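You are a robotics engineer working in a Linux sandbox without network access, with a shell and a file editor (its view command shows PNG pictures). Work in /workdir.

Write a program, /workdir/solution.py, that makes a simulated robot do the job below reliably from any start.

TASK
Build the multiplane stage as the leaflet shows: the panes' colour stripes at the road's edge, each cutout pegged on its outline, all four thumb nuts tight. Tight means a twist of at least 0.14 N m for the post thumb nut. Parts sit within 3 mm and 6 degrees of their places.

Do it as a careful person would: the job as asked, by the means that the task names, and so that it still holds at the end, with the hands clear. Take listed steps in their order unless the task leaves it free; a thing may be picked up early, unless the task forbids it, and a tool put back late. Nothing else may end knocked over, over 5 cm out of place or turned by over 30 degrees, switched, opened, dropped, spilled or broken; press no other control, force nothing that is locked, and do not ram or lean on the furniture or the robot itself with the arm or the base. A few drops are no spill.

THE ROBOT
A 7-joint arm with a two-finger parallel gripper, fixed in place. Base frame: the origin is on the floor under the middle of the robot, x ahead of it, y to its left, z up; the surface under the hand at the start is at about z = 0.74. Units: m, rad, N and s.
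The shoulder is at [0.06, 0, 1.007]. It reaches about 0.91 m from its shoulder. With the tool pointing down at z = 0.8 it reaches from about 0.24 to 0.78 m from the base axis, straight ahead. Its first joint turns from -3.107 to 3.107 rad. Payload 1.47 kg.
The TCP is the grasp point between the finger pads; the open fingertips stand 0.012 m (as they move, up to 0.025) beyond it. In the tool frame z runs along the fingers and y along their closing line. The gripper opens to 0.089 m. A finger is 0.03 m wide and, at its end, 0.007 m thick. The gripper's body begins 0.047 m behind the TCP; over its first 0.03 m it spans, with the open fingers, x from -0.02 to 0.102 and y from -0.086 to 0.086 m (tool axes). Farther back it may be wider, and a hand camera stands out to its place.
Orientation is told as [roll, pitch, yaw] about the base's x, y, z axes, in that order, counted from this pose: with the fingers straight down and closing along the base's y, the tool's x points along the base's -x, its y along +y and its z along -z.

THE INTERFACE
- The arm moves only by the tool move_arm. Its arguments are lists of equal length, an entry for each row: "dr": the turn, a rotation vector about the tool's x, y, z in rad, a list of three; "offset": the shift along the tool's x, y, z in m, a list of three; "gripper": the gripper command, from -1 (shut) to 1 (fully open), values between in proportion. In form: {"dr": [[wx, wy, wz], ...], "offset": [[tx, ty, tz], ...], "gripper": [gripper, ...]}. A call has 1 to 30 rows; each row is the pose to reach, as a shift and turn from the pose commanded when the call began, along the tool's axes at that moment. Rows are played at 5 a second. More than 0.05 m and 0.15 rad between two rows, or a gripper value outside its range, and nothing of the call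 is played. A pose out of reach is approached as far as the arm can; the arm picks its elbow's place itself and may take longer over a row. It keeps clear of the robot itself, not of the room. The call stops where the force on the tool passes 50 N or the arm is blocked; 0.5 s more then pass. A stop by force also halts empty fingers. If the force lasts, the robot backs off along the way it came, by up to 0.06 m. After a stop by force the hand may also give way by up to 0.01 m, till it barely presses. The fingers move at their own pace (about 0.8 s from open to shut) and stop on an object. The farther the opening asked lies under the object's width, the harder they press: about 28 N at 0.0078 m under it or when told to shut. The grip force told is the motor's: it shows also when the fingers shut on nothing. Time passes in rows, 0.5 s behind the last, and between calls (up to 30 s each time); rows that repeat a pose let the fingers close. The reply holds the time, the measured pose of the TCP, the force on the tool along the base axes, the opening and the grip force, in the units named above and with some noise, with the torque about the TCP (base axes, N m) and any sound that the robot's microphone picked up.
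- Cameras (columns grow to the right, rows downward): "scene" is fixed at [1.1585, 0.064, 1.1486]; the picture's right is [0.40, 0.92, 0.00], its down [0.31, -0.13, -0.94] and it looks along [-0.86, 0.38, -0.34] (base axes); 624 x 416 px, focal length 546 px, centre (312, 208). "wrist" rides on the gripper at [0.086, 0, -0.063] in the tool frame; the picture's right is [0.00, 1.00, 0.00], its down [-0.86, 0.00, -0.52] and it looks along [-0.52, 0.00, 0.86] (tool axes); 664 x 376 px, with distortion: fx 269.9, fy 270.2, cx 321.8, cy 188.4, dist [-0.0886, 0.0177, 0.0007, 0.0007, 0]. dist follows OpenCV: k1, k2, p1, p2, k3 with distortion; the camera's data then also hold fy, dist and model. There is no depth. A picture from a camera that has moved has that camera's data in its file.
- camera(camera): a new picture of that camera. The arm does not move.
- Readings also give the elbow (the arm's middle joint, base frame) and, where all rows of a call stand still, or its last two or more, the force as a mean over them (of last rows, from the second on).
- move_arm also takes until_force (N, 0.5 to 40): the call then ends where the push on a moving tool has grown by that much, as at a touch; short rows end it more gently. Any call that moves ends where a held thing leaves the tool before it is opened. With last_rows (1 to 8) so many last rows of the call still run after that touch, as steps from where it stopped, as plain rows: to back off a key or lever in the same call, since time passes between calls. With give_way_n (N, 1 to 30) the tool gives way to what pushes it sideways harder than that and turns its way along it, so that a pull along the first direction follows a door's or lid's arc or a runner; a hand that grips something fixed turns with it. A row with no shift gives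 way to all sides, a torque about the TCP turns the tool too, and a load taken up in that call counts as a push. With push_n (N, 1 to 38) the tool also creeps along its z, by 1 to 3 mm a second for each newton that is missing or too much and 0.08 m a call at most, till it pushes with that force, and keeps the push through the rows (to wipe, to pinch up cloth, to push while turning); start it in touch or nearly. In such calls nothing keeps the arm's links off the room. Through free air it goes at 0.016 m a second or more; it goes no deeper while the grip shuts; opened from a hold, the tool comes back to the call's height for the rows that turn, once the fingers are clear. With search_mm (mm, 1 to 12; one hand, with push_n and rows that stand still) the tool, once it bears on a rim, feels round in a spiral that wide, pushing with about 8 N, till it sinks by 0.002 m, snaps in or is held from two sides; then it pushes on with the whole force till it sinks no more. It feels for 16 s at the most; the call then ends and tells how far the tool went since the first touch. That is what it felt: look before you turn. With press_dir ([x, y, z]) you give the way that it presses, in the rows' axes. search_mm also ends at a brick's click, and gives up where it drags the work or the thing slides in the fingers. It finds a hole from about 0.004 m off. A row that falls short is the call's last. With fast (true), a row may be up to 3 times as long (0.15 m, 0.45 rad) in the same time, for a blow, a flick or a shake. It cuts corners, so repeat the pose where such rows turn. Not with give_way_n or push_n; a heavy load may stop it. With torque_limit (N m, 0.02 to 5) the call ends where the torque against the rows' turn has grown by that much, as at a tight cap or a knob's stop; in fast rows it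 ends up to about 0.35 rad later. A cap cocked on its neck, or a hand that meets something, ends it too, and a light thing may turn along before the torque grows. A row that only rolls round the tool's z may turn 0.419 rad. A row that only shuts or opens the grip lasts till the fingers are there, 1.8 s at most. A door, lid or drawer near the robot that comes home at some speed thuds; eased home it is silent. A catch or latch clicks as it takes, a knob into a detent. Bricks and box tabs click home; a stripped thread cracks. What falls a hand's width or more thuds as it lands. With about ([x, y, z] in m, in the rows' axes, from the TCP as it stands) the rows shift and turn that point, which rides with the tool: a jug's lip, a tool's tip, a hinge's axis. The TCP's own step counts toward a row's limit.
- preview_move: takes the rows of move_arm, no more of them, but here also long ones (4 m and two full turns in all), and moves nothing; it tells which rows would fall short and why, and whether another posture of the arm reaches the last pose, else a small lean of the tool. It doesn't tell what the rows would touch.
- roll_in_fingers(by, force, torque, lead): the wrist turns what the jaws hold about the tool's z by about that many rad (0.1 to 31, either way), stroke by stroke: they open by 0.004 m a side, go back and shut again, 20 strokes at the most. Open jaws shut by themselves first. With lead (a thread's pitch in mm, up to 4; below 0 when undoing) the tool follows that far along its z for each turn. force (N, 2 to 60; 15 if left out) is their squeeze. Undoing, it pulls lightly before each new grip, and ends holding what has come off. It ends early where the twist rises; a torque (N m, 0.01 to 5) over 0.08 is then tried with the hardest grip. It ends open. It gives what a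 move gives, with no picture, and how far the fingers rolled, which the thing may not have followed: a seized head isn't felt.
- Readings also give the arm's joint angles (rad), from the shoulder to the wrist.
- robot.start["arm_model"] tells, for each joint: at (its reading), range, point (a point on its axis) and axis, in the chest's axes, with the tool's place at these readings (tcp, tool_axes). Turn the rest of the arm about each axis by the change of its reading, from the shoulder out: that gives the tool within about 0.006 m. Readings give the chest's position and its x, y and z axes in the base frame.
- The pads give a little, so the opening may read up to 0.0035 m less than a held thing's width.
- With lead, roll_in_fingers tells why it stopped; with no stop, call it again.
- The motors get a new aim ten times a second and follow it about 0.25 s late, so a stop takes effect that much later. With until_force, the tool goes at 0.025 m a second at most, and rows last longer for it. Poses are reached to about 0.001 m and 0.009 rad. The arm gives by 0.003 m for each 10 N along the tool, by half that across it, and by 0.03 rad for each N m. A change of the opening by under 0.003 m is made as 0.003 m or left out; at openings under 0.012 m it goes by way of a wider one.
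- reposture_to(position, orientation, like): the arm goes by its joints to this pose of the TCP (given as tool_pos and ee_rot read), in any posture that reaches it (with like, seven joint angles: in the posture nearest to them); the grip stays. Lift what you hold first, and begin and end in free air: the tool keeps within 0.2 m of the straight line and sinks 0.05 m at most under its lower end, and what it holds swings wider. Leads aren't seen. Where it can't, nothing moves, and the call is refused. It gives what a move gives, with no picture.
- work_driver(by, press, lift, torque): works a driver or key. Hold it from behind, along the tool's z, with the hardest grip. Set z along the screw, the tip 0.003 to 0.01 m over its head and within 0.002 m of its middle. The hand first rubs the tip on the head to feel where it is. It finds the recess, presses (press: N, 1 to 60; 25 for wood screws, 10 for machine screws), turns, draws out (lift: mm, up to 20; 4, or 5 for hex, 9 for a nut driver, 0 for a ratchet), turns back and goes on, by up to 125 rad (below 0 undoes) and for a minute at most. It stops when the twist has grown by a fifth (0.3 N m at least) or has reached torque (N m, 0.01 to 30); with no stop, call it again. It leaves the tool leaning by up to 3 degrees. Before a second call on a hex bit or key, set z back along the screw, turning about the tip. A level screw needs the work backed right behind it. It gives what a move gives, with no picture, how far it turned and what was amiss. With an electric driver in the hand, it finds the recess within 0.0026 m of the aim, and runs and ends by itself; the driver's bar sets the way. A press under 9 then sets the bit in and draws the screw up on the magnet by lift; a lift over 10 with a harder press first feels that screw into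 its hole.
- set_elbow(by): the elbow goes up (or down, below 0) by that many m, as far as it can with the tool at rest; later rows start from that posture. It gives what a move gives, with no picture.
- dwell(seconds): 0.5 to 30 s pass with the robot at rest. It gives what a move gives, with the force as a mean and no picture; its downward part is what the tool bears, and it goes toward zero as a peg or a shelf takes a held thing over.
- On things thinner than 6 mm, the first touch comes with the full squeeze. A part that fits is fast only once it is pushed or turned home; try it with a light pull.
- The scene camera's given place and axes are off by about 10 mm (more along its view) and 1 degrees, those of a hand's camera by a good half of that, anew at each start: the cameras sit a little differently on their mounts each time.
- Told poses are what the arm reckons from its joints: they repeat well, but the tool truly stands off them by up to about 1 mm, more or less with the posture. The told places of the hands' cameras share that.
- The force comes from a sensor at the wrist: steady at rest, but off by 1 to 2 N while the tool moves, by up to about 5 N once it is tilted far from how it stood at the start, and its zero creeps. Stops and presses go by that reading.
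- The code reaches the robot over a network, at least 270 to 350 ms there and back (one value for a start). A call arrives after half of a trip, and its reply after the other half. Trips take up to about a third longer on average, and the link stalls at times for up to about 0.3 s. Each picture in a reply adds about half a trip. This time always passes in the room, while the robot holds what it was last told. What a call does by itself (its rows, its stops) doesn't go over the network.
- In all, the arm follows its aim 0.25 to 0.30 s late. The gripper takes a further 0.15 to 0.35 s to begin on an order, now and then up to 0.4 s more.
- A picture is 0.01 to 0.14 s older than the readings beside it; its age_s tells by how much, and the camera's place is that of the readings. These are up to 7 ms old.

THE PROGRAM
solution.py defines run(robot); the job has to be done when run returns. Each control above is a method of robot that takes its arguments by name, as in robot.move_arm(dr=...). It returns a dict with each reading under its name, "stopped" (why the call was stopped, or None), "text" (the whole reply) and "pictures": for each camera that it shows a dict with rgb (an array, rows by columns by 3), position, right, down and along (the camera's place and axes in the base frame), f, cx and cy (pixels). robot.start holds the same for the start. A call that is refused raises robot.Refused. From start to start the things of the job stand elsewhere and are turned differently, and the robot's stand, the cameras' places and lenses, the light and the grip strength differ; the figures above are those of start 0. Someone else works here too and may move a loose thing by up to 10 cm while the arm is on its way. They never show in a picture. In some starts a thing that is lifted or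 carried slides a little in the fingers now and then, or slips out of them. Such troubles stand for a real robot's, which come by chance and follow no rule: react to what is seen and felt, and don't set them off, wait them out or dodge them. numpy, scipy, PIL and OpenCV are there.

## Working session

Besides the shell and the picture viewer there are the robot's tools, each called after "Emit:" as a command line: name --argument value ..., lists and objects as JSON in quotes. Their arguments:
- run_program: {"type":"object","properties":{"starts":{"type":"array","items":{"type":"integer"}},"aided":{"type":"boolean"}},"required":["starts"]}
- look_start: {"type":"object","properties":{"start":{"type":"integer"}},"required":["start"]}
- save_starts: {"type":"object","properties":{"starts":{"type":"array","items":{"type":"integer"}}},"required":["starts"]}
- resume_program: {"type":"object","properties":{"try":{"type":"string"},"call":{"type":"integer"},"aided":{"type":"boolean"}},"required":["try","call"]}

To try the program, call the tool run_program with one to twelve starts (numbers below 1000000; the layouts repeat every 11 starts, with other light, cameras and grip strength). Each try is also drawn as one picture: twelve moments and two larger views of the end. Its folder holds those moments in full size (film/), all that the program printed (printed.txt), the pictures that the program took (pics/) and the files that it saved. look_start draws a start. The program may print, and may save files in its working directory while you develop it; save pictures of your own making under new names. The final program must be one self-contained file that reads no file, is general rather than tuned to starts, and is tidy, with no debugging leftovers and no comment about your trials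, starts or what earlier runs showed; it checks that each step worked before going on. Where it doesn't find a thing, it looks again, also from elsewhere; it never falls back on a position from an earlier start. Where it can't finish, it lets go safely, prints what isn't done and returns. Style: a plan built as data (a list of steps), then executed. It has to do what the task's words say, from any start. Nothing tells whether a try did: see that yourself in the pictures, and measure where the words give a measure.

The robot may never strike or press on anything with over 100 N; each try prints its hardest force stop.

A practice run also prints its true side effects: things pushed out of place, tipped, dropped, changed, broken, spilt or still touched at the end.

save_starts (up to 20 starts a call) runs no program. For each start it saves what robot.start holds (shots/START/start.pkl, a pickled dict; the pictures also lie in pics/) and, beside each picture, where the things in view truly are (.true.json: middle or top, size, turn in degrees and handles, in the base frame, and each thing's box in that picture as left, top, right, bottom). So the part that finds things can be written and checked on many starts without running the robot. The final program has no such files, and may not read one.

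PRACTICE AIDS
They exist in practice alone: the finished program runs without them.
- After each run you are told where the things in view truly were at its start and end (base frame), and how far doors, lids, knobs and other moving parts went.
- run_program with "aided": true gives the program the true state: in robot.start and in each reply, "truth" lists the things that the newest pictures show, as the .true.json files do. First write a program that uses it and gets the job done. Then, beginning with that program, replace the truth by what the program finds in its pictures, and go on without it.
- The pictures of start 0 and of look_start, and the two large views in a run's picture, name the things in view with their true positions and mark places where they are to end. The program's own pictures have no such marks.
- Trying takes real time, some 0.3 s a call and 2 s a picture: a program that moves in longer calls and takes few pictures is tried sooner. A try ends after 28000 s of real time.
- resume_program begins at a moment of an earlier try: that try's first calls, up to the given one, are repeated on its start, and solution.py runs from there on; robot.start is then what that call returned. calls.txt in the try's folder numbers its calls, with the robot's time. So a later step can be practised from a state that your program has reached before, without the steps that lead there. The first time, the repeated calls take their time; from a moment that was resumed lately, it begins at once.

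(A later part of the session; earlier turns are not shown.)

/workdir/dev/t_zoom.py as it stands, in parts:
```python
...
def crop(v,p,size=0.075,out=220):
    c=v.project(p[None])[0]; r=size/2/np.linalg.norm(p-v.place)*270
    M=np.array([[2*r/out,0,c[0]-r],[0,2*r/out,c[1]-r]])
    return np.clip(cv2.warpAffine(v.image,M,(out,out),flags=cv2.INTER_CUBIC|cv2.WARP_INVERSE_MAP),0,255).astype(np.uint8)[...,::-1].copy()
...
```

Emit:
run_program --starts '[1034,1035,1036,1037,1038,1044]'

```text
start 1034: the program ran to its end; ended at 1653 s after 862 calls; force stops 0; side effects: none; picture: runs/031_start1034/film.png
truly, at the start (base frame, m): tall riser middle [0.503, 0.392, 0.764], turned 9.0 degrees; tall riser middle [0.605, 0.37, 0.764], turned 0.0 degrees; pane with blue grips middle [0.555, 0.535, 0.765], turned 0.0 degrees; cloud cutout middle [0.357, 0.393, 0.758], turned 93.0 degrees; sun cutout middle [0.205, 0.323, 0.758], turned 0.0 degrees; medium riser middle [0.419, 0.34, 0.761], turned 175.0 degrees; medium riser middle [0.565, 0.37, 0.761], turned 0.0 degrees; pane with green grips middle [0.049, 0.344, 0.765], turned 170.0 degrees; house cutout middle [0.29, 0.323, 0.758], turned 0.0 degrees; tree cutout middle [0.205, 0.395, 0.758], turned 0.0 degrees; low riser middle [0.721, 0.486, 0.749], turned -28.0 degrees; low riser middle [0.645, 0.37, 0.758], turned 0.0 degrees; pane with purple grips middle [0.045, 0.535, 0.765], turned 0.0 degrees; skating cat cutout middle [0.376, 0.323, 0.758], turned 0.0 degrees; ramp cutout middle [0.289, 0.396, 0.758], turned 0.0 degrees; post thumb nut middle [0.184, 0.449, 0.755], turned -58.0 degrees
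truly, at the end (base frame, m): tall riser middle [0.375, 0.52, 0.774], turned 0.0 degrees; tall riser middle [0.227, 0.52, 0.774], turned 0.0 degrees; pane with blue grips middle [0.301, 0.519, 0.797], turned 0.0 degrees; cloud cutout middle [0.272, 0.55, 0.793], turned 0.0 degrees; sun cutout middle [0.337, 0.551, 0.793], turned 0.0 degrees; medium riser middle [0.227, 0.519, 0.804], turned -180.0 degrees; medium riser middle [0.376, 0.519, 0.804], turned 0.0 degrees; pane with green grips middle [0.301, 0.518, 0.824], turned 0.0 degrees; house cutout middle [0.263, 0.522, 0.82], turned 0.0 degrees; tree cutout middle [0.341, 0.518, 0.82], turned 0.0 degrees; low riser middle [0.227, 0.519, 0.828], turned 0.0 degrees; low riser middle [0.375, 0.519, 0.828], turned 0.0 degrees; pane with purple grips middle [0.302, 0.519, 0.845], turned 0.0 degrees; skating cat cutout middle [0.286, 0.501, 0.841], turned 0.0 degrees; ramp cutout middle [0.332, 0.483, 0.841], turned 0.0 degrees; post thumb nut middle [0.375, 0.471, 0.846], turned 47.0 degrees
The stage is built and its four nuts are tight.

start 1035: the program ran to its end; ended at 2154 s after 1038 calls; force stops 0; side effects: none; picture: runs/031_start1035/film.png
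truly, at the start (base frame, m): tall riser middle [0.704, 0.038, 0.764], turned -46.0 degrees; tall riser middle [0.78, -0.111, 0.755], turned 173.0 degrees; pane with blue grips middle [0.806, 0.163, 0.765], turned -45.0 degrees; cloud cutout middle [0.581, 0.192, 0.758], turned -45.0 degrees; sun cutout middle [0.388, 0.247, 0.756], turned -34.0 degrees; medium riser middle [0.612, 0.124, 0.761], turned -45.0 degrees; medium riser middle [0.901, 0.011, 0.752], turned -40.0 degrees; pane with green grips middle [0.292, 0.449, 0.765], turned -35.0 degrees; house cutout middle [0.465, 0.214, 0.758], turned 140.0 degrees; tree cutout middle [0.44, 0.307, 0.757], turned 158.0 degrees; low riser middle [0.633, 0.043, 0.758], turned -29.0 degrees; low riser middle [0.753, -0.018, 0.758], turned -45.0 degrees; pane with purple grips middle [0.445, 0.523, 0.765], turned -45.0 degrees; skating cat cutout middle [0.529, 0.14, 0.758], turned -45.0 degrees; ramp cutout middle [0.52, 0.252, 0.758], turned -45.0 degrees; post thumb nut middle [0.439, 0.395, 0.755], turned 22.0 degrees
truly, at the end (base frame, m): tall riser middle [0.667, 0.28, 0.774], turned -45.0 degrees; tall riser middle [0.562, 0.384, 0.774], turned -45.0 degrees; pane with blue grips middle [0.615, 0.332, 0.797], turned -45.0 degrees; cloud cutout middle [0.616, 0.375, 0.793], turned -45.0 degrees; sun cutout middle [0.664, 0.329, 0.793], turned 135.0 degrees; medium riser middle [0.667, 0.279, 0.804], turned -45.0 degrees; medium riser middle [0.563, 0.385, 0.804], turned -45.0 degrees; pane with green grips middle [0.614, 0.332, 0.824], turned -45.0 degrees; house cutout middle [0.59, 0.362, 0.82], turned -45.0 degrees; tree cutout middle [0.642, 0.304, 0.82], turned -45.0 degrees; low riser middle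 [0.667, 0.28, 0.828], turned -45.0 degrees; low riser middle [0.563, 0.385, 0.827], turned -45.0 degrees; pane with purple grips middle [0.615, 0.331, 0.844], turned -45.0 degrees; skating cat cutout middle [0.592, 0.329, 0.84], turned -45.0 degrees; ramp cutout middle [0.612, 0.285, 0.841], turned -45.0 degrees; post thumb nut middle [0.701, 0.314, 0.846], turned 102.0 degrees
At the tall riser: the thumb nut slipped out of the fingers.
At the tree: the tree isn't where it was.
At the low riser: the low riser slipped out of the fingers.
At the ramp: the ramp slipped out of the fingers.
The stage is built and its four nuts are tight.

start 1036: the program ran to its end; ended at 1870 s after 908 calls; force stops 0; side effects: none; picture: runs/031_start1036/film.png
truly, at the start (base frame, m): tall riser middle [0.635, 0.37, 0.764], turned 0.0 degrees; tall riser middle [0.755, 0.37, 0.764], turned 0.0 degrees; pane with blue grips middle [0.744, 0.545, 0.765], turned 174.0 degrees; cloud cutout middle [0.525, 0.397, 0.758], turned 0.0 degrees; sun cutout middle [0.306, 0.27, 0.751], turned 101.0 degrees; medium riser middle [0.595, 0.37, 0.761], turned 0.0 degrees; medium riser middle [0.715, 0.37, 0.761], turned 0.0 degrees; pane with green grips middle [0.195, 0.365, 0.765], turned 0.0 degrees; house cutout middle [0.442, 0.282, 0.754], turned -29.0 degrees; tree cutout middle [0.355, 0.395, 0.758], turned 0.0 degrees; low riser middle [0.675, 0.37, 0.758], turned 0.0 degrees; low riser middle [0.862, 0.346, 0.754], turned -98.0 degrees; pane with purple grips middle [0.121, 0.582, 0.763], turned 76.0 degrees; skating cat cutout middle [0.525, 0.323, 0.758], turned 0.0 degrees; ramp cutout middle [0.439, 0.396, 0.758], turned 0.0 degrees; post thumb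 nut middle [0.296, 0.481, 0.755], turned -111.0 degrees
truly, at the end (base frame, m): tall riser middle [0.523, 0.518, 0.774], turned 0.0 degrees; tall riser middle [0.375, 0.52, 0.774], turned 180.0 degrees; pane with blue grips middle [0.45, 0.519, 0.797], turned 0.0 degrees; cloud cutout middle [0.42, 0.551, 0.793], turned 0.0 degrees; sun cutout middle [0.486, 0.552, 0.793], turned 0.0 degrees; medium riser middle [0.523, 0.519, 0.804], turned 0.0 degrees; medium riser middle [0.376, 0.519, 0.804], turned 0.0 degrees; pane with green grips middle [0.449, 0.52, 0.824], turned 0.0 degrees; house cutout middle [0.411, 0.524, 0.82], turned 0.0 degrees; tree cutout middle [0.489, 0.52, 0.82], turned 0.0 degrees; low riser middle [0.523, 0.519, 0.828], turned 0.0 degrees; low riser middle [0.376, 0.519, 0.827], turned 0.0 degrees; pane with purple grips middle [0.45, 0.519, 0.844], turned 0.0 degrees; skating cat cutout middle [0.435, 0.501, 0.84], turned 0.0 degrees; ramp cutout middle [0.481, 0.484, 0.841], turned 0.0 degrees; post thumb nut middle [0.375, 0.472, 0.846], turned 135.0 degrees
The stage is built and its four nuts are tight.

start 1037: the program ran to its end; ended at 1921 s after 954 calls; force stops 0; side effects: none; picture: runs/031_start1037/film.png
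truly, at the start (base frame, m): tall riser middle [0.535, 0.42, 0.764], turned 0.0 degrees; tall riser middle [0.655, 0.42, 0.764], turned 0.0 degrees; pane with blue grips middle [0.605, 0.585, 0.765], turned 0.0 degrees; cloud cutout middle [0.437, 0.47, 0.756], turned 139.0 degrees; sun cutout middle [0.239, 0.325, 0.748], turned 6.0 degrees; medium riser middle [0.495, 0.42, 0.761], turned 0.0 degrees; medium riser middle [0.615, 0.42, 0.761], turned 0.0 degrees; pane with green grips middle [0.095, 0.415, 0.765], turned 0.0 degrees; house cutout middle [0.308, 0.366, 0.756], turned 19.0 degrees; tree cutout middle [0.255, 0.445, 0.758], turned 0.0 degrees; low riser middle [0.575, 0.42, 0.758], turned 0.0 degrees; low riser middle [0.755, 0.439, 0.755], turned -88.0 degrees; pane with purple grips middle [0.095, 0.585, 0.765], turned 0.0 degrees; skating cat cutout middle [0.426, 0.373, 0.758], turned 0.0 degrees; ramp cutout middle [0.339, 0.446, 0.758], turned 0.0 degrees; post thumb nut middle [0.233, 0.532, 0.755], turned 0.0 degrees
truly, at the end (base frame, m): tall riser middle [0.424, 0.57, 0.774], turned 0.0 degrees; tall riser middle [0.275, 0.57, 0.774], turned 0.0 degrees; pane with blue grips middle [0.349, 0.57, 0.797], turned 0.0 degrees; cloud cutout middle [0.319, 0.601, 0.793], turned 0.0 degrees; sun cutout middle [0.385, 0.603, 0.793], turned -179.0 degrees; medium riser middle [0.424, 0.57, 0.804], turned 0.0 degrees; medium riser middle [0.275, 0.57, 0.804], turned 0.0 degrees; pane with green grips middle [0.35, 0.57, 0.824], turned 0.0 degrees; house cutout middle [0.311, 0.574, 0.82], turned 0.0 degrees; tree cutout middle [0.389, 0.57, 0.82], turned 0.0 degrees; low riser middle [0.424, 0.57, 0.828], turned 0.0 degrees; low riser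 middle [0.276, 0.57, 0.828], turned 0.0 degrees; pane with purple grips middle [0.35, 0.569, 0.845], turned 0.0 degrees; skating cat cutout middle [0.335, 0.552, 0.841], turned 0.0 degrees; ramp cutout middle [0.381, 0.535, 0.841], turned 0.0 degrees; post thumb nut middle [0.276, 0.618, 0.846], turned -73.0 degrees
At the thumb nut: the thumb nut has something in the way of the fingers.
The stage is built and its four nuts are tight.

start 1038: the program ran to its end; ended at 2145 s after 1049 calls; force stops 0; side effects: none; picture: runs/031_start1038/film.png
truly, at the start (base frame, m): tall riser middle [0.488, -0.451, 0.755], turned 119.0 degrees; tall riser middle [0.52, -0.305, 0.764], turned -90.0 degrees; pane with blue grips middle [0.685, -0.255, 0.765], turned -90.0 degrees; cloud cutout middle [0.569, -0.05, 0.755], turned -28.0 degrees; sun cutout middle [0.465, 0.066, 0.756], turned -21.0 degrees; medium riser middle [0.459, -0.141, 0.761], turned 72.0 degrees; medium riser middle [0.52, -0.265, 0.761], turned -90.0 degrees; pane with green grips middle [0.515, 0.255, 0.765], turned -90.0 degrees; house cutout middle [0.473, 0.01, 0.758], turned -90.0 degrees; tree cutout middle [0.545, 0.095, 0.758], turned -90.0 degrees; low riser middle [0.52, -0.225, 0.758], turned -90.0 degrees; low riser middle [0.461, -0.35, 0.758], turned 86.0 degrees; pane with purple grips middle [0.685, 0.255, 0.765], turned -90.0 degrees; skating cat cutout middle [0.473, -0.075, 0.758], turned -90.0 degrees; ramp cutout middle [0.546, 0.011, 0.758], turned -90.0 degrees; post thumb nut middle [0.632, 0.117, 0.755], turned -90.0 degrees
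truly, at the end (base frame, m): tall riser middle [0.669, -0.074, 0.774], turned 90.0 degrees; tall riser middle [0.669, 0.075, 0.774], turned -90.0 degrees; pane with blue grips middle [0.669, 0.001, 0.797], turned -90.0 degrees; cloud cutout middle [0.7, 0.032, 0.793], turned -90.0 degrees; sun cutout middle [0.702, -0.034, 0.793], turned -90.0 degrees; medium riser middle [0.669, -0.074, 0.804], turned 90.0 degrees; medium riser middle [0.669, 0.075, 0.804], turned -90.0 degrees; pane with green grips middle [0.669, 0.0, 0.824], turned -90.0 degrees; house cutout middle [0.672, 0.038, 0.82], turned -90.0 degrees; tree cutout middle [0.669, -0.04, 0.82], turned -89.0 degrees; low riser middle [0.668, -0.074, 0.828], turned -91.0 degrees; low riser middle [0.668, 0.075, 0.828], turned 90.0 degrees; pane with purple grips middle [0.669, 0.0, 0.844], turned -90.0 degrees; skating cat cutout middle [0.65, 0.015, 0.841], turned -90.0 degrees; ramp cutout middle [0.634, -0.03, 0.841], turned -90.0 degrees; post thumb nut middle [0.717, -0.074, 0.846], turned -73.0 degrees
At the tall riser: the tall riser isn't where it was.
At the cloud: the cloud was not gripped as meant.
At the medium riser: the medium riser slipped out of the fingers.
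At the green pane: the green pane slipped out of the fingers.
At the green pane: the green pane slipped out of the fingers.
The stage is built and its four nuts are tight.

start 1044: the program ran to its end; ended at 2456 s after 1148 calls; force stops 0; side effects: none; picture: runs/031_start1044/film.png
truly, at the start (base frame, m): tall riser middle [0.535, 0.37, 0.764], turned 0.0 degrees; tall riser middle [0.655, 0.37, 0.764], turned 0.0 degrees; pane with blue grips middle [0.605, 0.535, 0.765], turned 0.0 degrees; cloud cutout middle [0.425, 0.396, 0.758], turned 0.0 degrees; sun cutout middle [0.255, 0.277, 0.751], turned 62.0 degrees; medium riser middle [0.495, 0.37, 0.761], turned 0.0 degrees; medium riser middle [0.615, 0.37, 0.761], turned 0.0 degrees; pane with green grips middle [0.095, 0.365, 0.765], turned 0.0 degrees; house cutout middle [0.338, 0.294, 0.756], turned -116.0 degrees; tree cutout middle [0.255, 0.395, 0.758], turned 0.0 degrees; low riser middle [0.575, 0.37, 0.758], turned 0.0 degrees; low riser middle [0.741, 0.399, 0.755], turned -154.0 degrees; pane with purple grips middle [0.057, 0.548, 0.763], turned -84.0 degrees; skating cat cutout middle [0.426, 0.323, 0.758], turned 0.0 degrees; ramp cutout middle [0.339, 0.396, 0.758], turned 0.0 degrees; post thumb nut middle [0.233, 0.482, 0.755], turned 0.0 degrees
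truly, at the end (base frame, m): tall riser middle [0.426, 0.519, 0.774], turned 0.0 degrees; tall riser middle [0.278, 0.521, 0.774], turned -1.0 degrees; pane with blue grips middle [0.351, 0.519, 0.797], turned 0.0 degrees; cloud cutout middle [0.321, 0.551, 0.793], turned 0.0 degrees; sun cutout middle [0.387, 0.552, 0.793], turned -2.0 degrees; medium riser middle [0.425, 0.52, 0.804], turned 0.0 degrees; medium riser middle [0.278, 0.52, 0.804], turned 0.0 degrees; pane with green grips middle [0.352, 0.52, 0.824], turned 0.0 degrees; house cutout middle [0.314, 0.523, 0.82], turned -1.0 degrees; tree cutout middle [0.393, 0.52, 0.82], turned 0.0 degrees; low riser middle [0.425, 0.52, 0.828], turned 0.0 degrees; low riser middle [0.278, 0.52, 0.827], turned 179.0 degrees; pane with purple grips middle [0.352, 0.519, 0.844], turned 0.0 degrees; skating cat cutout middle [0.337, 0.501, 0.84], turned -1.0 degrees; ramp cutout middle [0.383, 0.485, 0.841], turned 0.0 degrees; post thumb nut middle [0.426, 0.472, 0.846], turned -152.0 degrees
At the tall riser: the thumb nut slipped out of the fingers.
At the tall riser: the tall riser isn't where it was.
At the low riser: the low riser slipped out of the fingers.
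The stage is built and its four nuts are tight.
```

```bash
cd /workdir; cmp solution.py tmp/solution_v2.py && echo same; wc -l solution.py; ls runs | tail -20
```

```text
same
2290 solution.py
029_start2056
029_start2067
030_start1012
030_start1013
030_start1014
030_start1015
030_start1016
030_start1017
030_start1018
030_start1019
030_start1020
030_start1021
030_start1022
030_start1033
031_start1034
031_start1035
031_start1036
031_start1037
031_start1038
031_start1044
```

Emit:
run_program --starts '[1039,1040,1041,1042,1043,1055]'

```text
start 1039: the program ran to its end; ended at 1932 s after 930 calls; force stops 0; side effects: none; picture: runs/032_start1039/film.png
truly, at the start (base frame, m): tall riser middle [0.535, 0.37, 0.764], turned 0.0 degrees; tall riser middle [0.655, 0.37, 0.764], turned 0.0 degrees; pane with blue grips middle [0.605, 0.535, 0.765], turned 0.0 degrees; cloud cutout middle [0.434, 0.418, 0.757], turned -102.0 degrees; sun cutout middle [0.252, 0.295, 0.756], turned 170.0 degrees; medium riser middle [0.495, 0.37, 0.761], turned 0.0 degrees; medium riser middle [0.62, 0.394, 0.761], turned 3.0 degrees; pane with green grips middle [-0.002, 0.345, 0.762], turned -166.0 degrees; house cutout middle [0.34, 0.323, 0.758], turned 0.0 degrees; tree cutout middle [0.226, 0.362, 0.755], turned -167.0 degrees; low riser middle [0.575, 0.37, 0.758], turned 0.0 degrees; low riser middle [0.803, 0.395, 0.749], turned -151.0 degrees; pane with purple grips middle [0.095, 0.535, 0.765], turned 0.0 degrees; skating cat cutout middle [0.426, 0.323, 0.758], turned 0.0 degrees; ramp cutout middle [0.339, 0.396, 0.758], turned 0.0 degrees; post thumb nut middle [0.239, 0.493, 0.755], turned 160.0 degrees
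truly, at the end (base frame, m): tall riser middle [0.424, 0.519, 0.774], turned 0.0 degrees; tall riser middle [0.276, 0.52, 0.774], turned 0.0 degrees; pane with blue grips middle [0.351, 0.52, 0.797], turned 0.0 degrees; cloud cutout middle [0.321, 0.551, 0.793], turned 0.0 degrees; sun cutout middle [0.387, 0.553, 0.793], turned 180.0 degrees; medium riser middle [0.424, 0.519, 0.804], turned 0.0 degrees; medium riser middle [0.276, 0.519, 0.804], turned 0.0 degrees; pane with green grips middle [0.351, 0.519, 0.824], turned 0.0 degrees; house cutout middle [0.312, 0.522, 0.82], turned 0.0 degrees; tree cutout middle [0.39, 0.519, 0.82], turned 0.0 degrees; low riser middle [0.424, 0.519, 0.828], turned 0.0 degrees; low riser middle [0.276, 0.519, 0.827], turned 0.0 degrees; pane with purple grips middle [0.35, 0.519, 0.844], turned 0.0 degrees; skating cat cutout middle [0.335, 0.501, 0.84], turned 0.0 degrees; ramp cutout middle [0.381, 0.484, 0.841], turned 0.0 degrees; post thumb nut middle [0.276, 0.568, 0.846], turned 82.0 degrees
At the green pane: the arm fell short.
At the green pane: the arm fell short.
The stage is built and its four nuts are tight.

start 1040: the program ran to its end; ended at 2265 s after 734 calls; force stops 0; side effects: none; picture: runs/032_start1040/film.png
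truly, at the start (base frame, m): tall riser middle [0.51, 0.507, 0.764], turned -172.0 degrees; tall riser middle [0.655, 0.37, 0.764], turned 0.0 degrees; pane with blue grips middle [0.703, 0.538, 0.762], turned 179.0 degrees; cloud cutout middle [0.425, 0.397, 0.758], turned 0.0 degrees; sun cutout middle [0.19, 0.29, 0.756], turned -30.0 degrees; medium riser middle [0.495, 0.37, 0.761], turned 0.0 degrees; medium riser middle [0.615, 0.37, 0.761], turned 0.0 degrees; pane with green grips middle [0.021, 0.394, 0.765], turned 175.0 degrees; house cutout middle [0.322, 0.271, 0.75], turned 99.0 degrees; tree cutout middle [0.209, 0.371, 0.755], turned -91.0 degrees; low riser middle [0.575, 0.37, 0.758], turned 0.0 degrees; low riser middle [0.732, 0.372, 0.756], turned -138.0 degrees; pane with purple grips middle [0.095, 0.535, 0.765], turned 0.0 degrees; skating cat cutout middle [0.425, 0.323, 0.758], turned 0.0 degrees; ramp cutout middle [0.316, 0.381, 0.757], turned -43.0 degrees; post thumb nut middle [0.221, 0.424, 0.755], turned -14.0 degrees
truly, at the end (base frame, m): tall riser middle [0.424, 0.521, 0.774], turned 180.0 degrees; tall riser middle [0.623, 0.368, 0.758], turned 92.0 degrees; pane with blue grips middle [0.703, 0.538, 0.762], turned 179.0 degrees; cloud cutout middle [0.425, 0.397, 0.758], turned 0.0 degrees; sun cutout middle [0.19, 0.29, 0.756], turned -30.0 degrees; medium riser middle [0.495, 0.37, 0.761], turned 0.0 degrees; medium riser middle [0.592, 0.37, 0.758], turned 92.0 degrees; pane with green grips middle [0.02, 0.394, 0.765], turned 176.0 degrees; house cutout middle [0.322, 0.271, 0.75], turned 99.0 degrees; tree cutout middle [0.209, 0.371, 0.755], turned -91.0 degrees; low riser middle [0.571, 0.37, 0.758], turned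 -2.0 degrees; low riser middle [0.044, 0.297, 0.758], turned -90.0 degrees; pane with purple grips middle [0.095, 0.535, 0.765], turned 0.0 degrees; skating cat cutout middle [0.425, 0.323, 0.758], turned 0.0 degrees; ramp cutout middle [0.316, 0.381, 0.757], turned -43.0 degrees; post thumb nut middle [0.221, 0.424, 0.755], turned -14.0 degrees
At the tall riser: the thumb nut isn't where it was.
At the tall riser: the tall riser slipped out of the fingers.
At the tall riser: the tall riser can't be gripped where it lies.
At the tall riser: the tall riser can't be gripped where it lies.
At the tall riser: the tall riser can't be gripped where it lies.
At the tall riser: the tall riser can't be gripped where it lies.
At the tall riser: the tall riser can't be gripped where it lies.
At the tall riser: the tall riser can't be gripped where it lies.
At the tall riser: the tall riser can't be gripped where it lies.
At the tall riser: the tall riser can't be gripped where it lies.
At the tall riser: the tall riser can't be gripped where it lies.
Stopped, because the tall riser can't be gripped where it lies. Not done: tall riser, blue pane, sun, cloud, medium riser, medium riser, green pane, tree, house, low riser, low riser, purple pane, ramp, cat, thumb nut, thumb nut, thumb nut, thumb nut.

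start 1041: the program ran to its end; ended at 1770 s after 921 calls; force stops 0; side effects: none; picture: runs/032_start1041/film.png
truly, at the start (base frame, m): tall riser middle [0.485, 0.42, 0.764], turned 0.0 degrees; tall riser middle [0.751, 0.41, 0.755], turned 19.0 degrees; pane with blue grips middle [0.555, 0.585, 0.765], turned 0.0 degrees; cloud cutout middle [0.375, 0.446, 0.758], turned 0.0 degrees; sun cutout middle [0.18, 0.326, 0.751], turned 21.0 degrees; medium riser middle [0.445, 0.42, 0.761], turned 0.0 degrees; medium riser middle [0.565, 0.42, 0.761], turned 0.0 degrees; pane with green grips middle [0.025, 0.415, 0.765], turned -174.0 degrees; house cutout middle [0.276, 0.314, 0.747], turned -136.0 degrees; tree cutout middle [0.182, 0.422, 0.755], turned 120.0 degrees; low riser middle [0.525, 0.42, 0.758], turned 0.0 degrees; low riser middle [0.645, 0.42, 0.758], turned 0.0 degrees; pane with purple grips middle [0.045, 0.585, 0.765], turned 0.0 degrees; skating cat cutout middle [0.376, 0.373, 0.758], turned 0.0 degrees; ramp cutout middle [0.289, 0.446, 0.758], turned 0.0 degrees; post thumb nut middle [0.183, 0.532, 0.755], turned 0.0 degrees
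truly, at the end (base frame, m): tall riser middle [0.375, 0.568, 0.774], turned 0.0 degrees; tall riser middle [0.226, 0.569, 0.774], turned 180.0 degrees; pane with blue grips middle [0.3, 0.568, 0.797], turned 0.0 degrees; cloud cutout middle [0.271, 0.599, 0.793], turned -1.0 degrees; sun cutout middle [0.337, 0.601, 0.793], turned -1.0 degrees; medium riser middle [0.374, 0.568, 0.804], turned 0.0 degrees; medium riser middle [0.226, 0.569, 0.804], turned 0.0 degrees; pane with green grips middle [0.3, 0.568, 0.824], turned 0.0 degrees; house cutout middle [0.262, 0.573, 0.82], turned 0.0 degrees; tree cutout middle [0.34, 0.568, 0.82], turned -1.0 degrees; low riser middle [0.375, 0.568, 0.828], turned 0.0 degrees; low riser middle [0.226, 0.569, 0.828], turned 0.0 degrees; pane with purple grips middle [0.301, 0.568, 0.844], turned 0.0 degrees; skating cat cutout middle [0.286, 0.551, 0.841], turned 0.0 degrees; ramp cutout middle [0.332, 0.534, 0.841], turned 0.0 degrees; post thumb nut middle [0.226, 0.521, 0.846], turned -56.0 degrees
The stage is built and its four nuts are tight.

start 1042: the program ran to its end; ended at 2228 s after 1078 calls; force stops 0; side effects: none; picture: runs/032_start1042/film.png
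truly, at the start (base frame, m): tall riser middle [0.32, -0.485, 0.764], turned -90.0 degrees; tall riser middle [0.332, -0.755, 0.755], turned 77.0 degrees; pane with blue grips middle [0.485, -0.555, 0.765], turned -90.0 degrees; cloud cutout middle [0.347, -0.375, 0.758], turned -90.0 degrees; sun cutout middle [0.269, -0.23, 0.757], turned -105.0 degrees; medium riser middle [0.32, -0.445, 0.761], turned -90.0 degrees; medium riser middle [0.286, -0.581, 0.761], turned -70.0 degrees; pane with green grips middle [0.315, -0.045, 0.765], turned -90.0 degrees; house cutout middle [0.273, -0.29, 0.758], turned -90.0 degrees; tree cutout middle [0.368, -0.22, 0.757], turned -101.0 degrees; low riser middle [0.32, -0.525, 0.758], turned -90.0 degrees; low riser middle [0.32, -0.645, 0.758], turned -90.0 degrees; pane with purple grips middle [0.485, 0.036, 0.764], turned 92.0 degrees; skating cat cutout middle [0.273, -0.375, 0.758], turned -90.0 degrees; ramp cutout middle [0.346, -0.289, 0.758], turned -90.0 degrees; post thumb nut middle [0.432, -0.183, 0.755], turned -90.0 degrees
truly, at the end (base frame, m): tall riser middle [0.472, -0.374, 0.774], turned -90.0 degrees; tall riser middle [0.471, -0.227, 0.774], turned 90.0 degrees; pane with blue grips middle [0.471, -0.3, 0.797], turned -90.0 degrees; cloud cutout middle [0.502, -0.27, 0.793], turned -89.0 degrees; sun cutout middle [0.505, -0.336, 0.793], turned -92.0 degrees; medium riser middle [0.472, -0.374, 0.804], turned -90.0 degrees; medium riser middle [0.47, -0.226, 0.804], turned -89.0 degrees; pane with green grips middle [0.471, -0.301, 0.824], turned -90.0 degrees; house cutout middle [0.475, -0.263, 0.819], turned -90.0 degrees; tree cutout middle [0.472, -0.341, 0.82], turned -90.0 degrees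; low riser middle [0.472, -0.375, 0.828], turned -90.0 degrees; low riser middle [0.47, -0.226, 0.827], turned -90.0 degrees; pane with purple grips middle [0.47, -0.301, 0.844], turned -90.0 degrees; skating cat cutout middle [0.453, -0.286, 0.84], turned -90.0 degrees; ramp cutout middle [0.436, -0.332, 0.841], turned -90.0 degrees; post thumb nut middle [0.424, -0.374, 0.846], turned 67.0 degrees
At the tall riser: the tall riser slipped out of the fingers.
At the tall riser: the tall riser isn't where it was.
At the tall riser: the tall riser slipped out of the fingers.
The stage is built and its four nuts are tight.

start 1043: the program ran to its end; ended at 1874 s after 922 calls; force stops 0; side effects: none; picture: runs/032_start1043/film.png
truly, at the start (base frame, m): tall riser middle [0.535, 0.42, 0.764], turned 0.0 degrees; tall riser middle [0.735, 0.467, 0.762], turned 70.0 degrees; pane with blue grips middle [0.605, 0.585, 0.765], turned 0.0 degrees; cloud cutout middle [0.408, 0.466, 0.755], turned -1.0 degrees; sun cutout middle [0.248, 0.323, 0.747], turned -13.0 degrees; medium riser middle [0.479, 0.414, 0.761], turned -176.0 degrees; medium riser middle [0.615, 0.42, 0.761], turned 0.0 degrees; pane with green grips middle [0.095, 0.415, 0.765], turned 0.0 degrees; house cutout middle [0.338, 0.326, 0.752], turned -53.0 degrees; tree cutout middle [0.255, 0.445, 0.758], turned 0.0 degrees; low riser middle [0.575, 0.42, 0.758], turned 0.0 degrees; low riser middle [0.802, 0.361, 0.749], turned 119.0 degrees; pane with purple grips middle [0.095, 0.585, 0.765], turned 0.0 degrees; skating cat cutout middle [0.426, 0.373, 0.758], turned 0.0 degrees; ramp cutout middle [0.339, 0.446, 0.758], turned 0.0 degrees; post thumb nut middle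 [0.238, 0.501, 0.755], turned -96.0 degrees
truly, at the end (base frame, m): tall riser middle [0.424, 0.57, 0.774], turned 0.0 degrees; tall riser middle [0.276, 0.57, 0.774], turned 180.0 degrees; pane with blue grips middle [0.351, 0.57, 0.797], turned 0.0 degrees; cloud cutout middle [0.321, 0.602, 0.793], turned 0.0 degrees; sun cutout middle [0.387, 0.603, 0.793], turned 1.0 degrees; medium riser middle [0.423, 0.57, 0.804], turned 180.0 degrees; medium riser middle [0.276, 0.57, 0.804], turned 0.0 degrees; pane with green grips middle [0.351, 0.57, 0.824], turned 0.0 degrees; house cutout middle [0.313, 0.574, 0.82], turned 0.0 degrees; tree cutout middle [0.391, 0.57, 0.82], turned 0.0 degrees; low riser middle [0.424, 0.569, 0.828], turned 0.0 degrees; low riser middle [0.276, 0.57, 0.828], turned -180.0 degrees; pane with purple grips middle [0.35, 0.569, 0.845], turned 0.0 degrees; skating cat cutout middle [0.334, 0.552, 0.841], turned 1.0 degrees; ramp cutout middle [0.381, 0.535, 0.841], turned 0.0 degrees; post thumb nut middle [0.424, 0.522, 0.846], turned -114.0 degrees
The stage is built and its four nuts are tight.

start 1055: the program ran to its end; ended at 2149 s after 1038 calls; force stops 0; side effects: none; picture: runs/032_start1055/film.png
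truly, at the start (base frame, m): tall riser middle [0.535, 0.37, 0.764], turned 0.0 degrees; tall riser middle [0.655, 0.37, 0.764], turned 0.0 degrees; pane with blue grips middle [0.605, 0.535, 0.765], turned 0.0 degrees; cloud cutout middle [0.425, 0.396, 0.758], turned 0.0 degrees; sun cutout middle [0.255, 0.277, 0.751], turned 62.0 degrees; medium riser middle [0.495, 0.37, 0.761], turned 0.0 degrees; medium riser middle [0.615, 0.37, 0.761], turned 0.0 degrees; pane with green grips middle [0.095, 0.365, 0.765], turned 0.0 degrees; house cutout middle [0.338, 0.294, 0.756], turned -116.0 degrees; tree cutout middle [0.255, 0.395, 0.758], turned 0.0 degrees; low riser middle [0.575, 0.37, 0.758], turned 0.0 degrees; low riser middle [0.741, 0.399, 0.755], turned -154.0 degrees; pane with purple grips middle [0.057, 0.548, 0.763], turned -84.0 degrees; skating cat cutout middle [0.426, 0.323, 0.758], turned 0.0 degrees; ramp cutout middle [0.339, 0.396, 0.758], turned 0.0 degrees; post thumb nut middle [0.233, 0.482, 0.755], turned 0.0 degrees
truly, at the end (base frame, m): tall riser middle [0.424, 0.52, 0.774], turned 0.0 degrees; tall riser middle [0.276, 0.52, 0.774], turned 0.0 degrees; pane with blue grips middle [0.35, 0.52, 0.797], turned 0.0 degrees; cloud cutout middle [0.321, 0.551, 0.793], turned -1.0 degrees; sun cutout middle [0.387, 0.553, 0.793], turned 178.0 degrees; medium riser middle [0.424, 0.521, 0.804], turned 0.0 degrees; medium riser middle [0.276, 0.52, 0.804], turned 0.0 degrees; pane with green grips middle [0.35, 0.52, 0.824], turned 0.0 degrees; house cutout middle [0.312, 0.524, 0.82], turned 0.0 degrees; tree cutout middle [0.39, 0.52, 0.82], turned -1.0 degrees; low riser middle [0.425, 0.519, 0.828], turned 0.0 degrees; low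 riser middle [0.276, 0.519, 0.827], turned 0.0 degrees; pane with purple grips middle [0.351, 0.519, 0.844], turned 0.0 degrees; skating cat cutout middle [0.335, 0.502, 0.84], turned 0.0 degrees; ramp cutout middle [0.382, 0.485, 0.841], turned 0.0 degrees; post thumb nut middle [0.276, 0.568, 0.846], turned 178.0 degrees
At the medium riser: the medium riser isn't where it was.
At the thumb nut: the thumb nut isn't seen in its seat.
The stage is built and its four nuts are tight.
```

```bash
cd /workdir; cmp solution.py tmp/solution_v2.py && echo same; ls runs/032_start1040 runs/032_start1040/film; ls runs/032_start1040/pics | wc -l; cat runs/032_start1040/printed.txt; wc -l runs/032_start1040/calls.txt; ls src dev
```

```text
same
runs/032_start1040:
calls.txt
film
film.png
pics
printed.txt
solution.py

runs/032_start1040/film:
00_0s.png
01_84s.png
02_119s.png
03_199s.png
04_294s.png
05_479s.png
06_714s.png
07_1096s.png
08_1288s.png
09_1629s.png
10_1935s.png
11_2265s.png
426
At the tall riser: the thumb nut isn't where it was.
At the tall riser: the tall riser slipped out of the fingers.
At the tall riser: the tall riser can't be gripped where it lies.
At the tall riser: the tall riser can't be gripped where it lies.
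At the tall riser: the tall riser can't be gripped where it lies.
At the tall riser: the tall riser can't be gripped where it lies.
At the tall riser: the tall riser can't be gripped where it lies.
At the tall riser: the tall riser can't be gripped where it lies.
At the tall riser: the tall riser can't be gripped where it lies.
At the tall riser: the tall riser can't be gripped where it lies.
At the tall riser: the tall riser can't be gripped where it lies.
Stopped, because the tall riser can't be gripped where it lies. Not done: tall riser, blue pane, sun, cloud, medium riser, medium riser, green pane, tree, house, low riser, low riser, purple pane, ramp, cat, thumb nut, thumb nut, thumb nut, thumb nut.
721 runs/032_start1040/calls.txt
dev:
ba.py
build.py
cal0.py
cal1.py
cal2.py
cal3.py
cam.py
common.py
data.py
devlog.py
dropdata.py
e10.py
e11.py
e12.py
e13.py
e14.py
e2.py
e3.py
e4.py
e5.py
e6.py
e7.py
e8.py
e9.py
e_tmp.py
ed.py
exlib.py
lg.sh
mock.py
nm.py
pv.py
rv.py
s_.py
sheet.py
shp.py
t_a.py
t_bare.py
t_bark.py
t_base.py
t_cant.py
t_col.py
t_col2.py
t_drop.py
t_edge.py
t_edge2.py
t_fing.py
t_hold.py
t_hold2.py
t_hold3.py
t_iso.py
t_lev.py
t_mos.py
t_mount.py
t_mount2.py
t_ng.py
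t_nut.py
t_nut9.py
t_pal.py
t_plan.py
t_re.py
t_seat.py
t_show.py
t_side.py
t_stat.py
t_sun.py
t_sur.py
t_table.py
t_top.py
t_tree.py
t_turn.py
t_turn2.py
t_turn3.py
t_ud.py
t_zoom.py
tp.py
up.py
wa.py
wl.py
x1.py
x2.py
x3.py
x4.py
x5.py
x6.py
x7.py

src:
00_head.py
10_core.py
20_shapes.py
22_plan.py
25_search.py
27_judge.py
30_arm.py
40_world.py
50_grips.py
60_scout.py
70_build.py
```

View /workdir/runs/032_start1040/film.png

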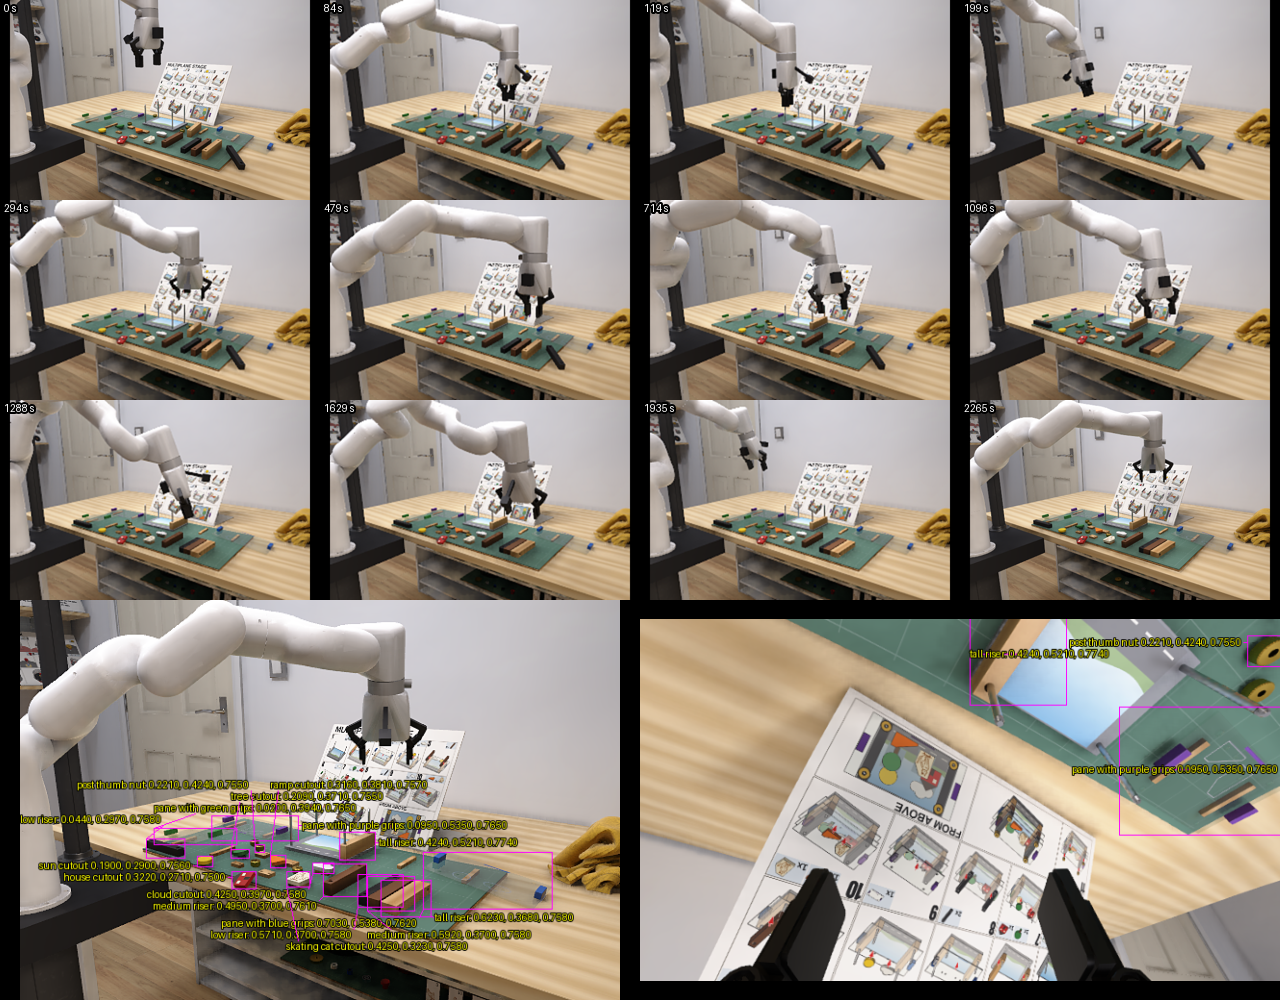

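View /workdir/runs/032_start1055/film.png

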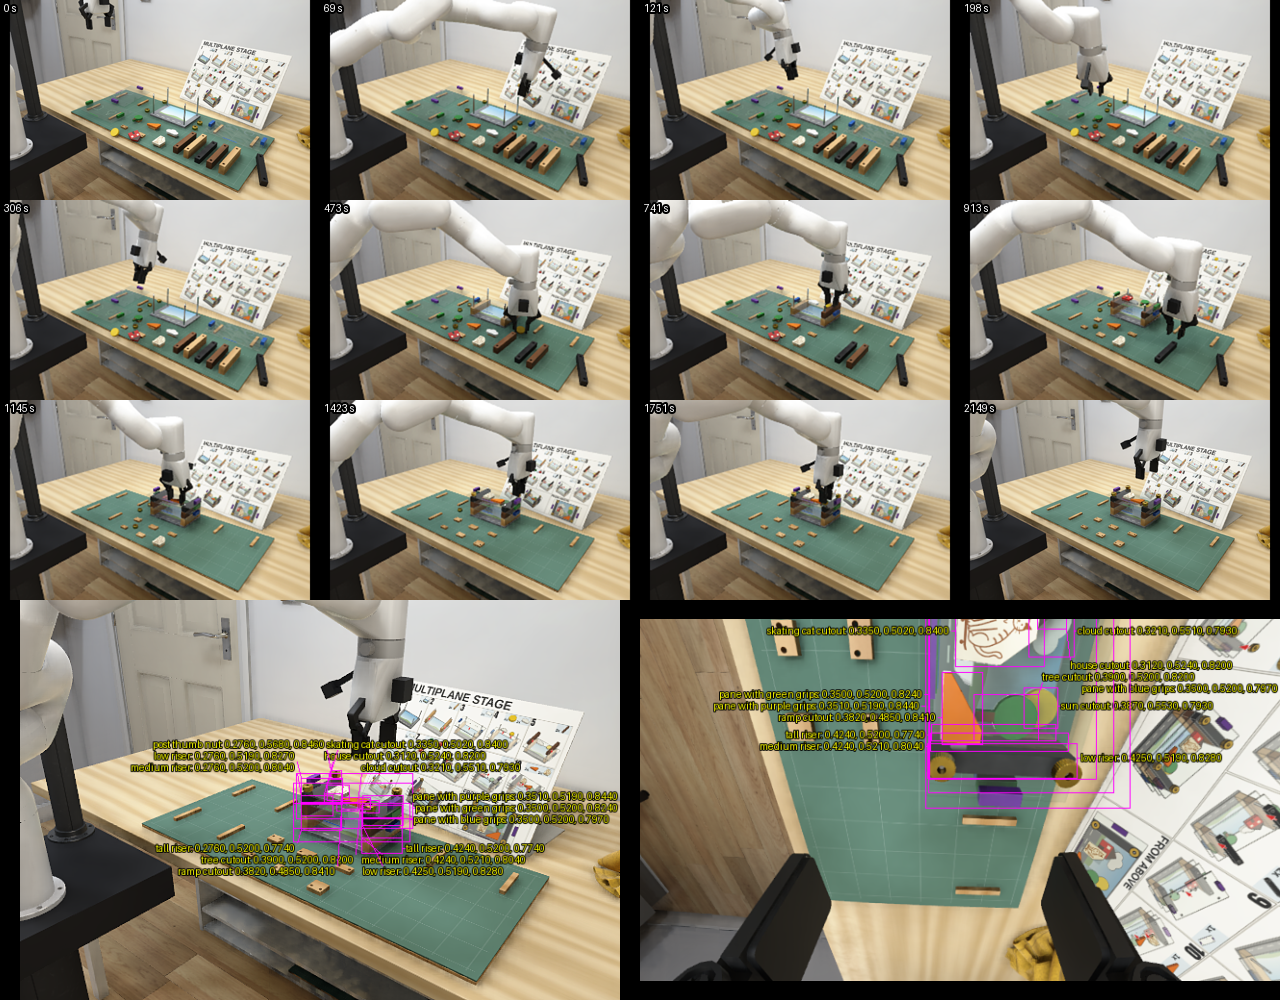

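```bash
cd /workdir; grep -n "roll_in_fingers" -B12 -A22 solution.py | sed -n 1,110p; grep -n -i "torque\b\|TIGHT" solution.py | head -20; grep -n -i "sun" solution.py | head; echo; for d in runs/031_* runs/032_*; do echo "== $d $(cmp -s $d/solution.py solution.py && echo same)  rolls: $(grep -c roll_in $d/calls.txt)"; done; grep roll_in runs/032_start1055/calls.txt | cut -c1-300
```

```text
2136-        self.go(raised(arm.aim, 7 * MM))
2137-        arm.roll_to(angle)
2138-        tool = tips @ flat(0, 0, -tip_reach(width), yaw_of(inv(tips) @ arm.T))
2139-        self.go(raised(tool, 7 * MM), raised(tool, 2 * MM), tool, step=0.01)
2140-        arm.set_opening(0)
2141-        return abs(arm.opening - width) < 4 * MM
2142-
2143-    def twist(self, tips, angle, by):
2144-        """Takes a nut anew and rolls it on by so much; returns why that ended early, if it did."""
2145-        arm = self.arm
2146-        if not self.regrip(tips, angle):
2147-            return NO_GRIP
2148:        reply = arm.adopt(arm.robot.roll_in_fingers(by=by, force=15, torque=TWIST, lead=PITCH / MM))
2149-        arm.width = arm.opening
2150-        return reply["stopped"] or ""
2151-
2152-    def screw_down(self, nut, seat, axes):
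2153-        """Runs a nut down its post with long strokes and then tightens it. The fingers sweep all round, so
2154-        their tips stay over what stands near the post. Where that leaves them little of the nut, only a
2155-        short twist with a deep grip counts, while that thing is in the gap between the fingers."""
2156-        arm = self.arm
2157-        around = self.world.obstacles(seat[:3, 3], nut)
2158-        distance = np.linalg.norm(around[:, :2] - seat[:2, 3], axis=1)
2159-        neighbour = around[np.argmax(np.where((distance > 8 * MM) & (distance < SWEEP), around[:, 2] - 0.05 * distance, 0))]
2160-        floor, deepest = neighbour[2] + SWEEP * np.sin(tilt_of(axes)), seat[2, 3] - 7 * MM
2161-
2162-        def tips(clearance):
2163-            return pose((*seat[:2, 3], max(floor + clearance, deepest)), axes)
2164-
2165-        while self.turned < FREE_TURN and self.regrip(tips(2.6 * MM), -SWING):
2166-            self.turned += arm.roll_to(SWING, PITCH, torque_limit=SNUG)
2167-            if arm.reading["stopped"]:
2168-                break
2169-        for _ in range(TWISTS):
2170-            stop = self.twist(tips(1.4 * MM), -1.0, 3)
1880:SNUG, TIGHT, TWIST = 0.12, 0.14, 0.22
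1912:    return float(figure[1]) if figure else TWIST * ("rose to the torque" in stop)
2148:        reply = arm.adopt(arm.robot.roll_in_fingers(by=by, force=15, torque=TWIST, lead=PITCH / MM))
2153:        """Runs a nut down its post with long strokes and then tightens it. The fingers sweep all round, so
2174:            if twist_reached(stop) >= 1.2 * TIGHT:
2179:        self.lose(nut, "doesn't get tight")
2202:        """Ends a step whose part was found in its seat: a nut there is never lifted, only tightened."""
2219:        """Takes a part to its seat and leaves it there; a nut is tightened."""
2287:        print("The stage is built and its four nuts are tight.")
562:        cutout_shape("sun", "yellow", disc, [(-8, 0), (8, 0)], [(0, 0, angle, 32, 0) for angle in range(0, 180, 15)], [90], folds=2),
580:OUTLINES = {"blue": {"sun": (36.0, 32.4), "cloud": (-29.7, 31.0)},
594:    Step("sun", *OUTLINES["blue"]["sun"], 41),
1248:        """A fitted pose without its noise, and not sunk into the ground."""
1260:        """Whether a part could lie at this pose among the others: on the table, not sunk, not afloat, and not in the leaflet."""
1336:        sunk = (way.depth - (from_corner + np.sign(lean) * way.shift) * abs(np.sin(lean))
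1340:        self.tool, *aligned = (frame @ pose(grasp.point - sunk * UP - axes @ contact, axes) for axes in (

== runs/031_start1034 same  rolls: 7
== runs/031_start1035 same  rolls: 9
== runs/031_start1036 same  rolls: 10
== runs/031_start1037 same  rolls: 19
== runs/031_start1038 same  rolls: 8
== runs/031_start1044 same  rolls: 23
== runs/032_start1039 same  rolls: 8
== runs/032_start1040 same  rolls: 0
== runs/032_start1041 same  rolls: 9
== runs/032_start1042 same  rolls: 11
== runs/032_start1043 same  rolls: 8
== runs/032_start1055 same  rolls: 20
684 1350.2 s roll_in_fingers
755 1495.0 s roll_in_fingers
761 1518.4 s roll_in_fingers
833 1661.4 s roll_in_fingers
839 1684.2 s roll_in_fingers
908 1822.4 s roll_in_fingers
919 1844.6 s roll_in_fingers
925 1853.2 s roll_in_fingers
931 1867.2 s roll_in_fingers
937 1886.7 s roll_in_fingers
943 1900.7 s roll_in_fingers
949 1922.2 s roll_in_fingers
955 1936.2 s roll_in_fingers
966 1957.5 s roll_in_fingers
972 1976.9 s roll_in_fingers
978 1997.4 s roll_in_fingers
984 2016.8 s roll_in_fingers
990 2035.9 s roll_in_fingers
1029 2125.9 s roll_in_fingers
1035 2145.1 s roll_in_fingers
```

```bash
cd /workdir; export OMP_NUM_THREADS=1; python - <<'E'
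from PIL import Image, ImageDraw
import glob
runs=sorted(glob.glob('runs/031_*')+glob.glob('runs/032_*'))
W,H=420,238
sheet=Image.new('RGB',(W*4,H*3))
for i,r in enumerate(runs):
    p=sorted(glob.glob(r+'/pics/*wrist*.png'))
    im=Image.open(p[-1]).convert('RGB').resize((W,H))
    ImageDraw.Draw(im).text((4,4),r[-4:],fill=(255,0,0))
    sheet.paste(im,((i%4)*W,(i//4)*H))
sheet.save('tmp/ends.png')
fs=[f for f in sorted(glob.glob('runs/032_start1040/film/*.png'))]
s=Image.new('RGB',(1400,900))
for k,j in enumerate((5,6,7,11)):
    im=Image.open(fs[j]).convert('RGB'); w,h=im.size
    s.paste(im.crop((int(w*.42),int(h*.5),int(w*.87),int(h*.935))).resize((700,450),Image.LANCZOS),((k%2)*700,(k//2)*450))
s.save('tmp/f1040.png')
E
```

```text
(no output)
```

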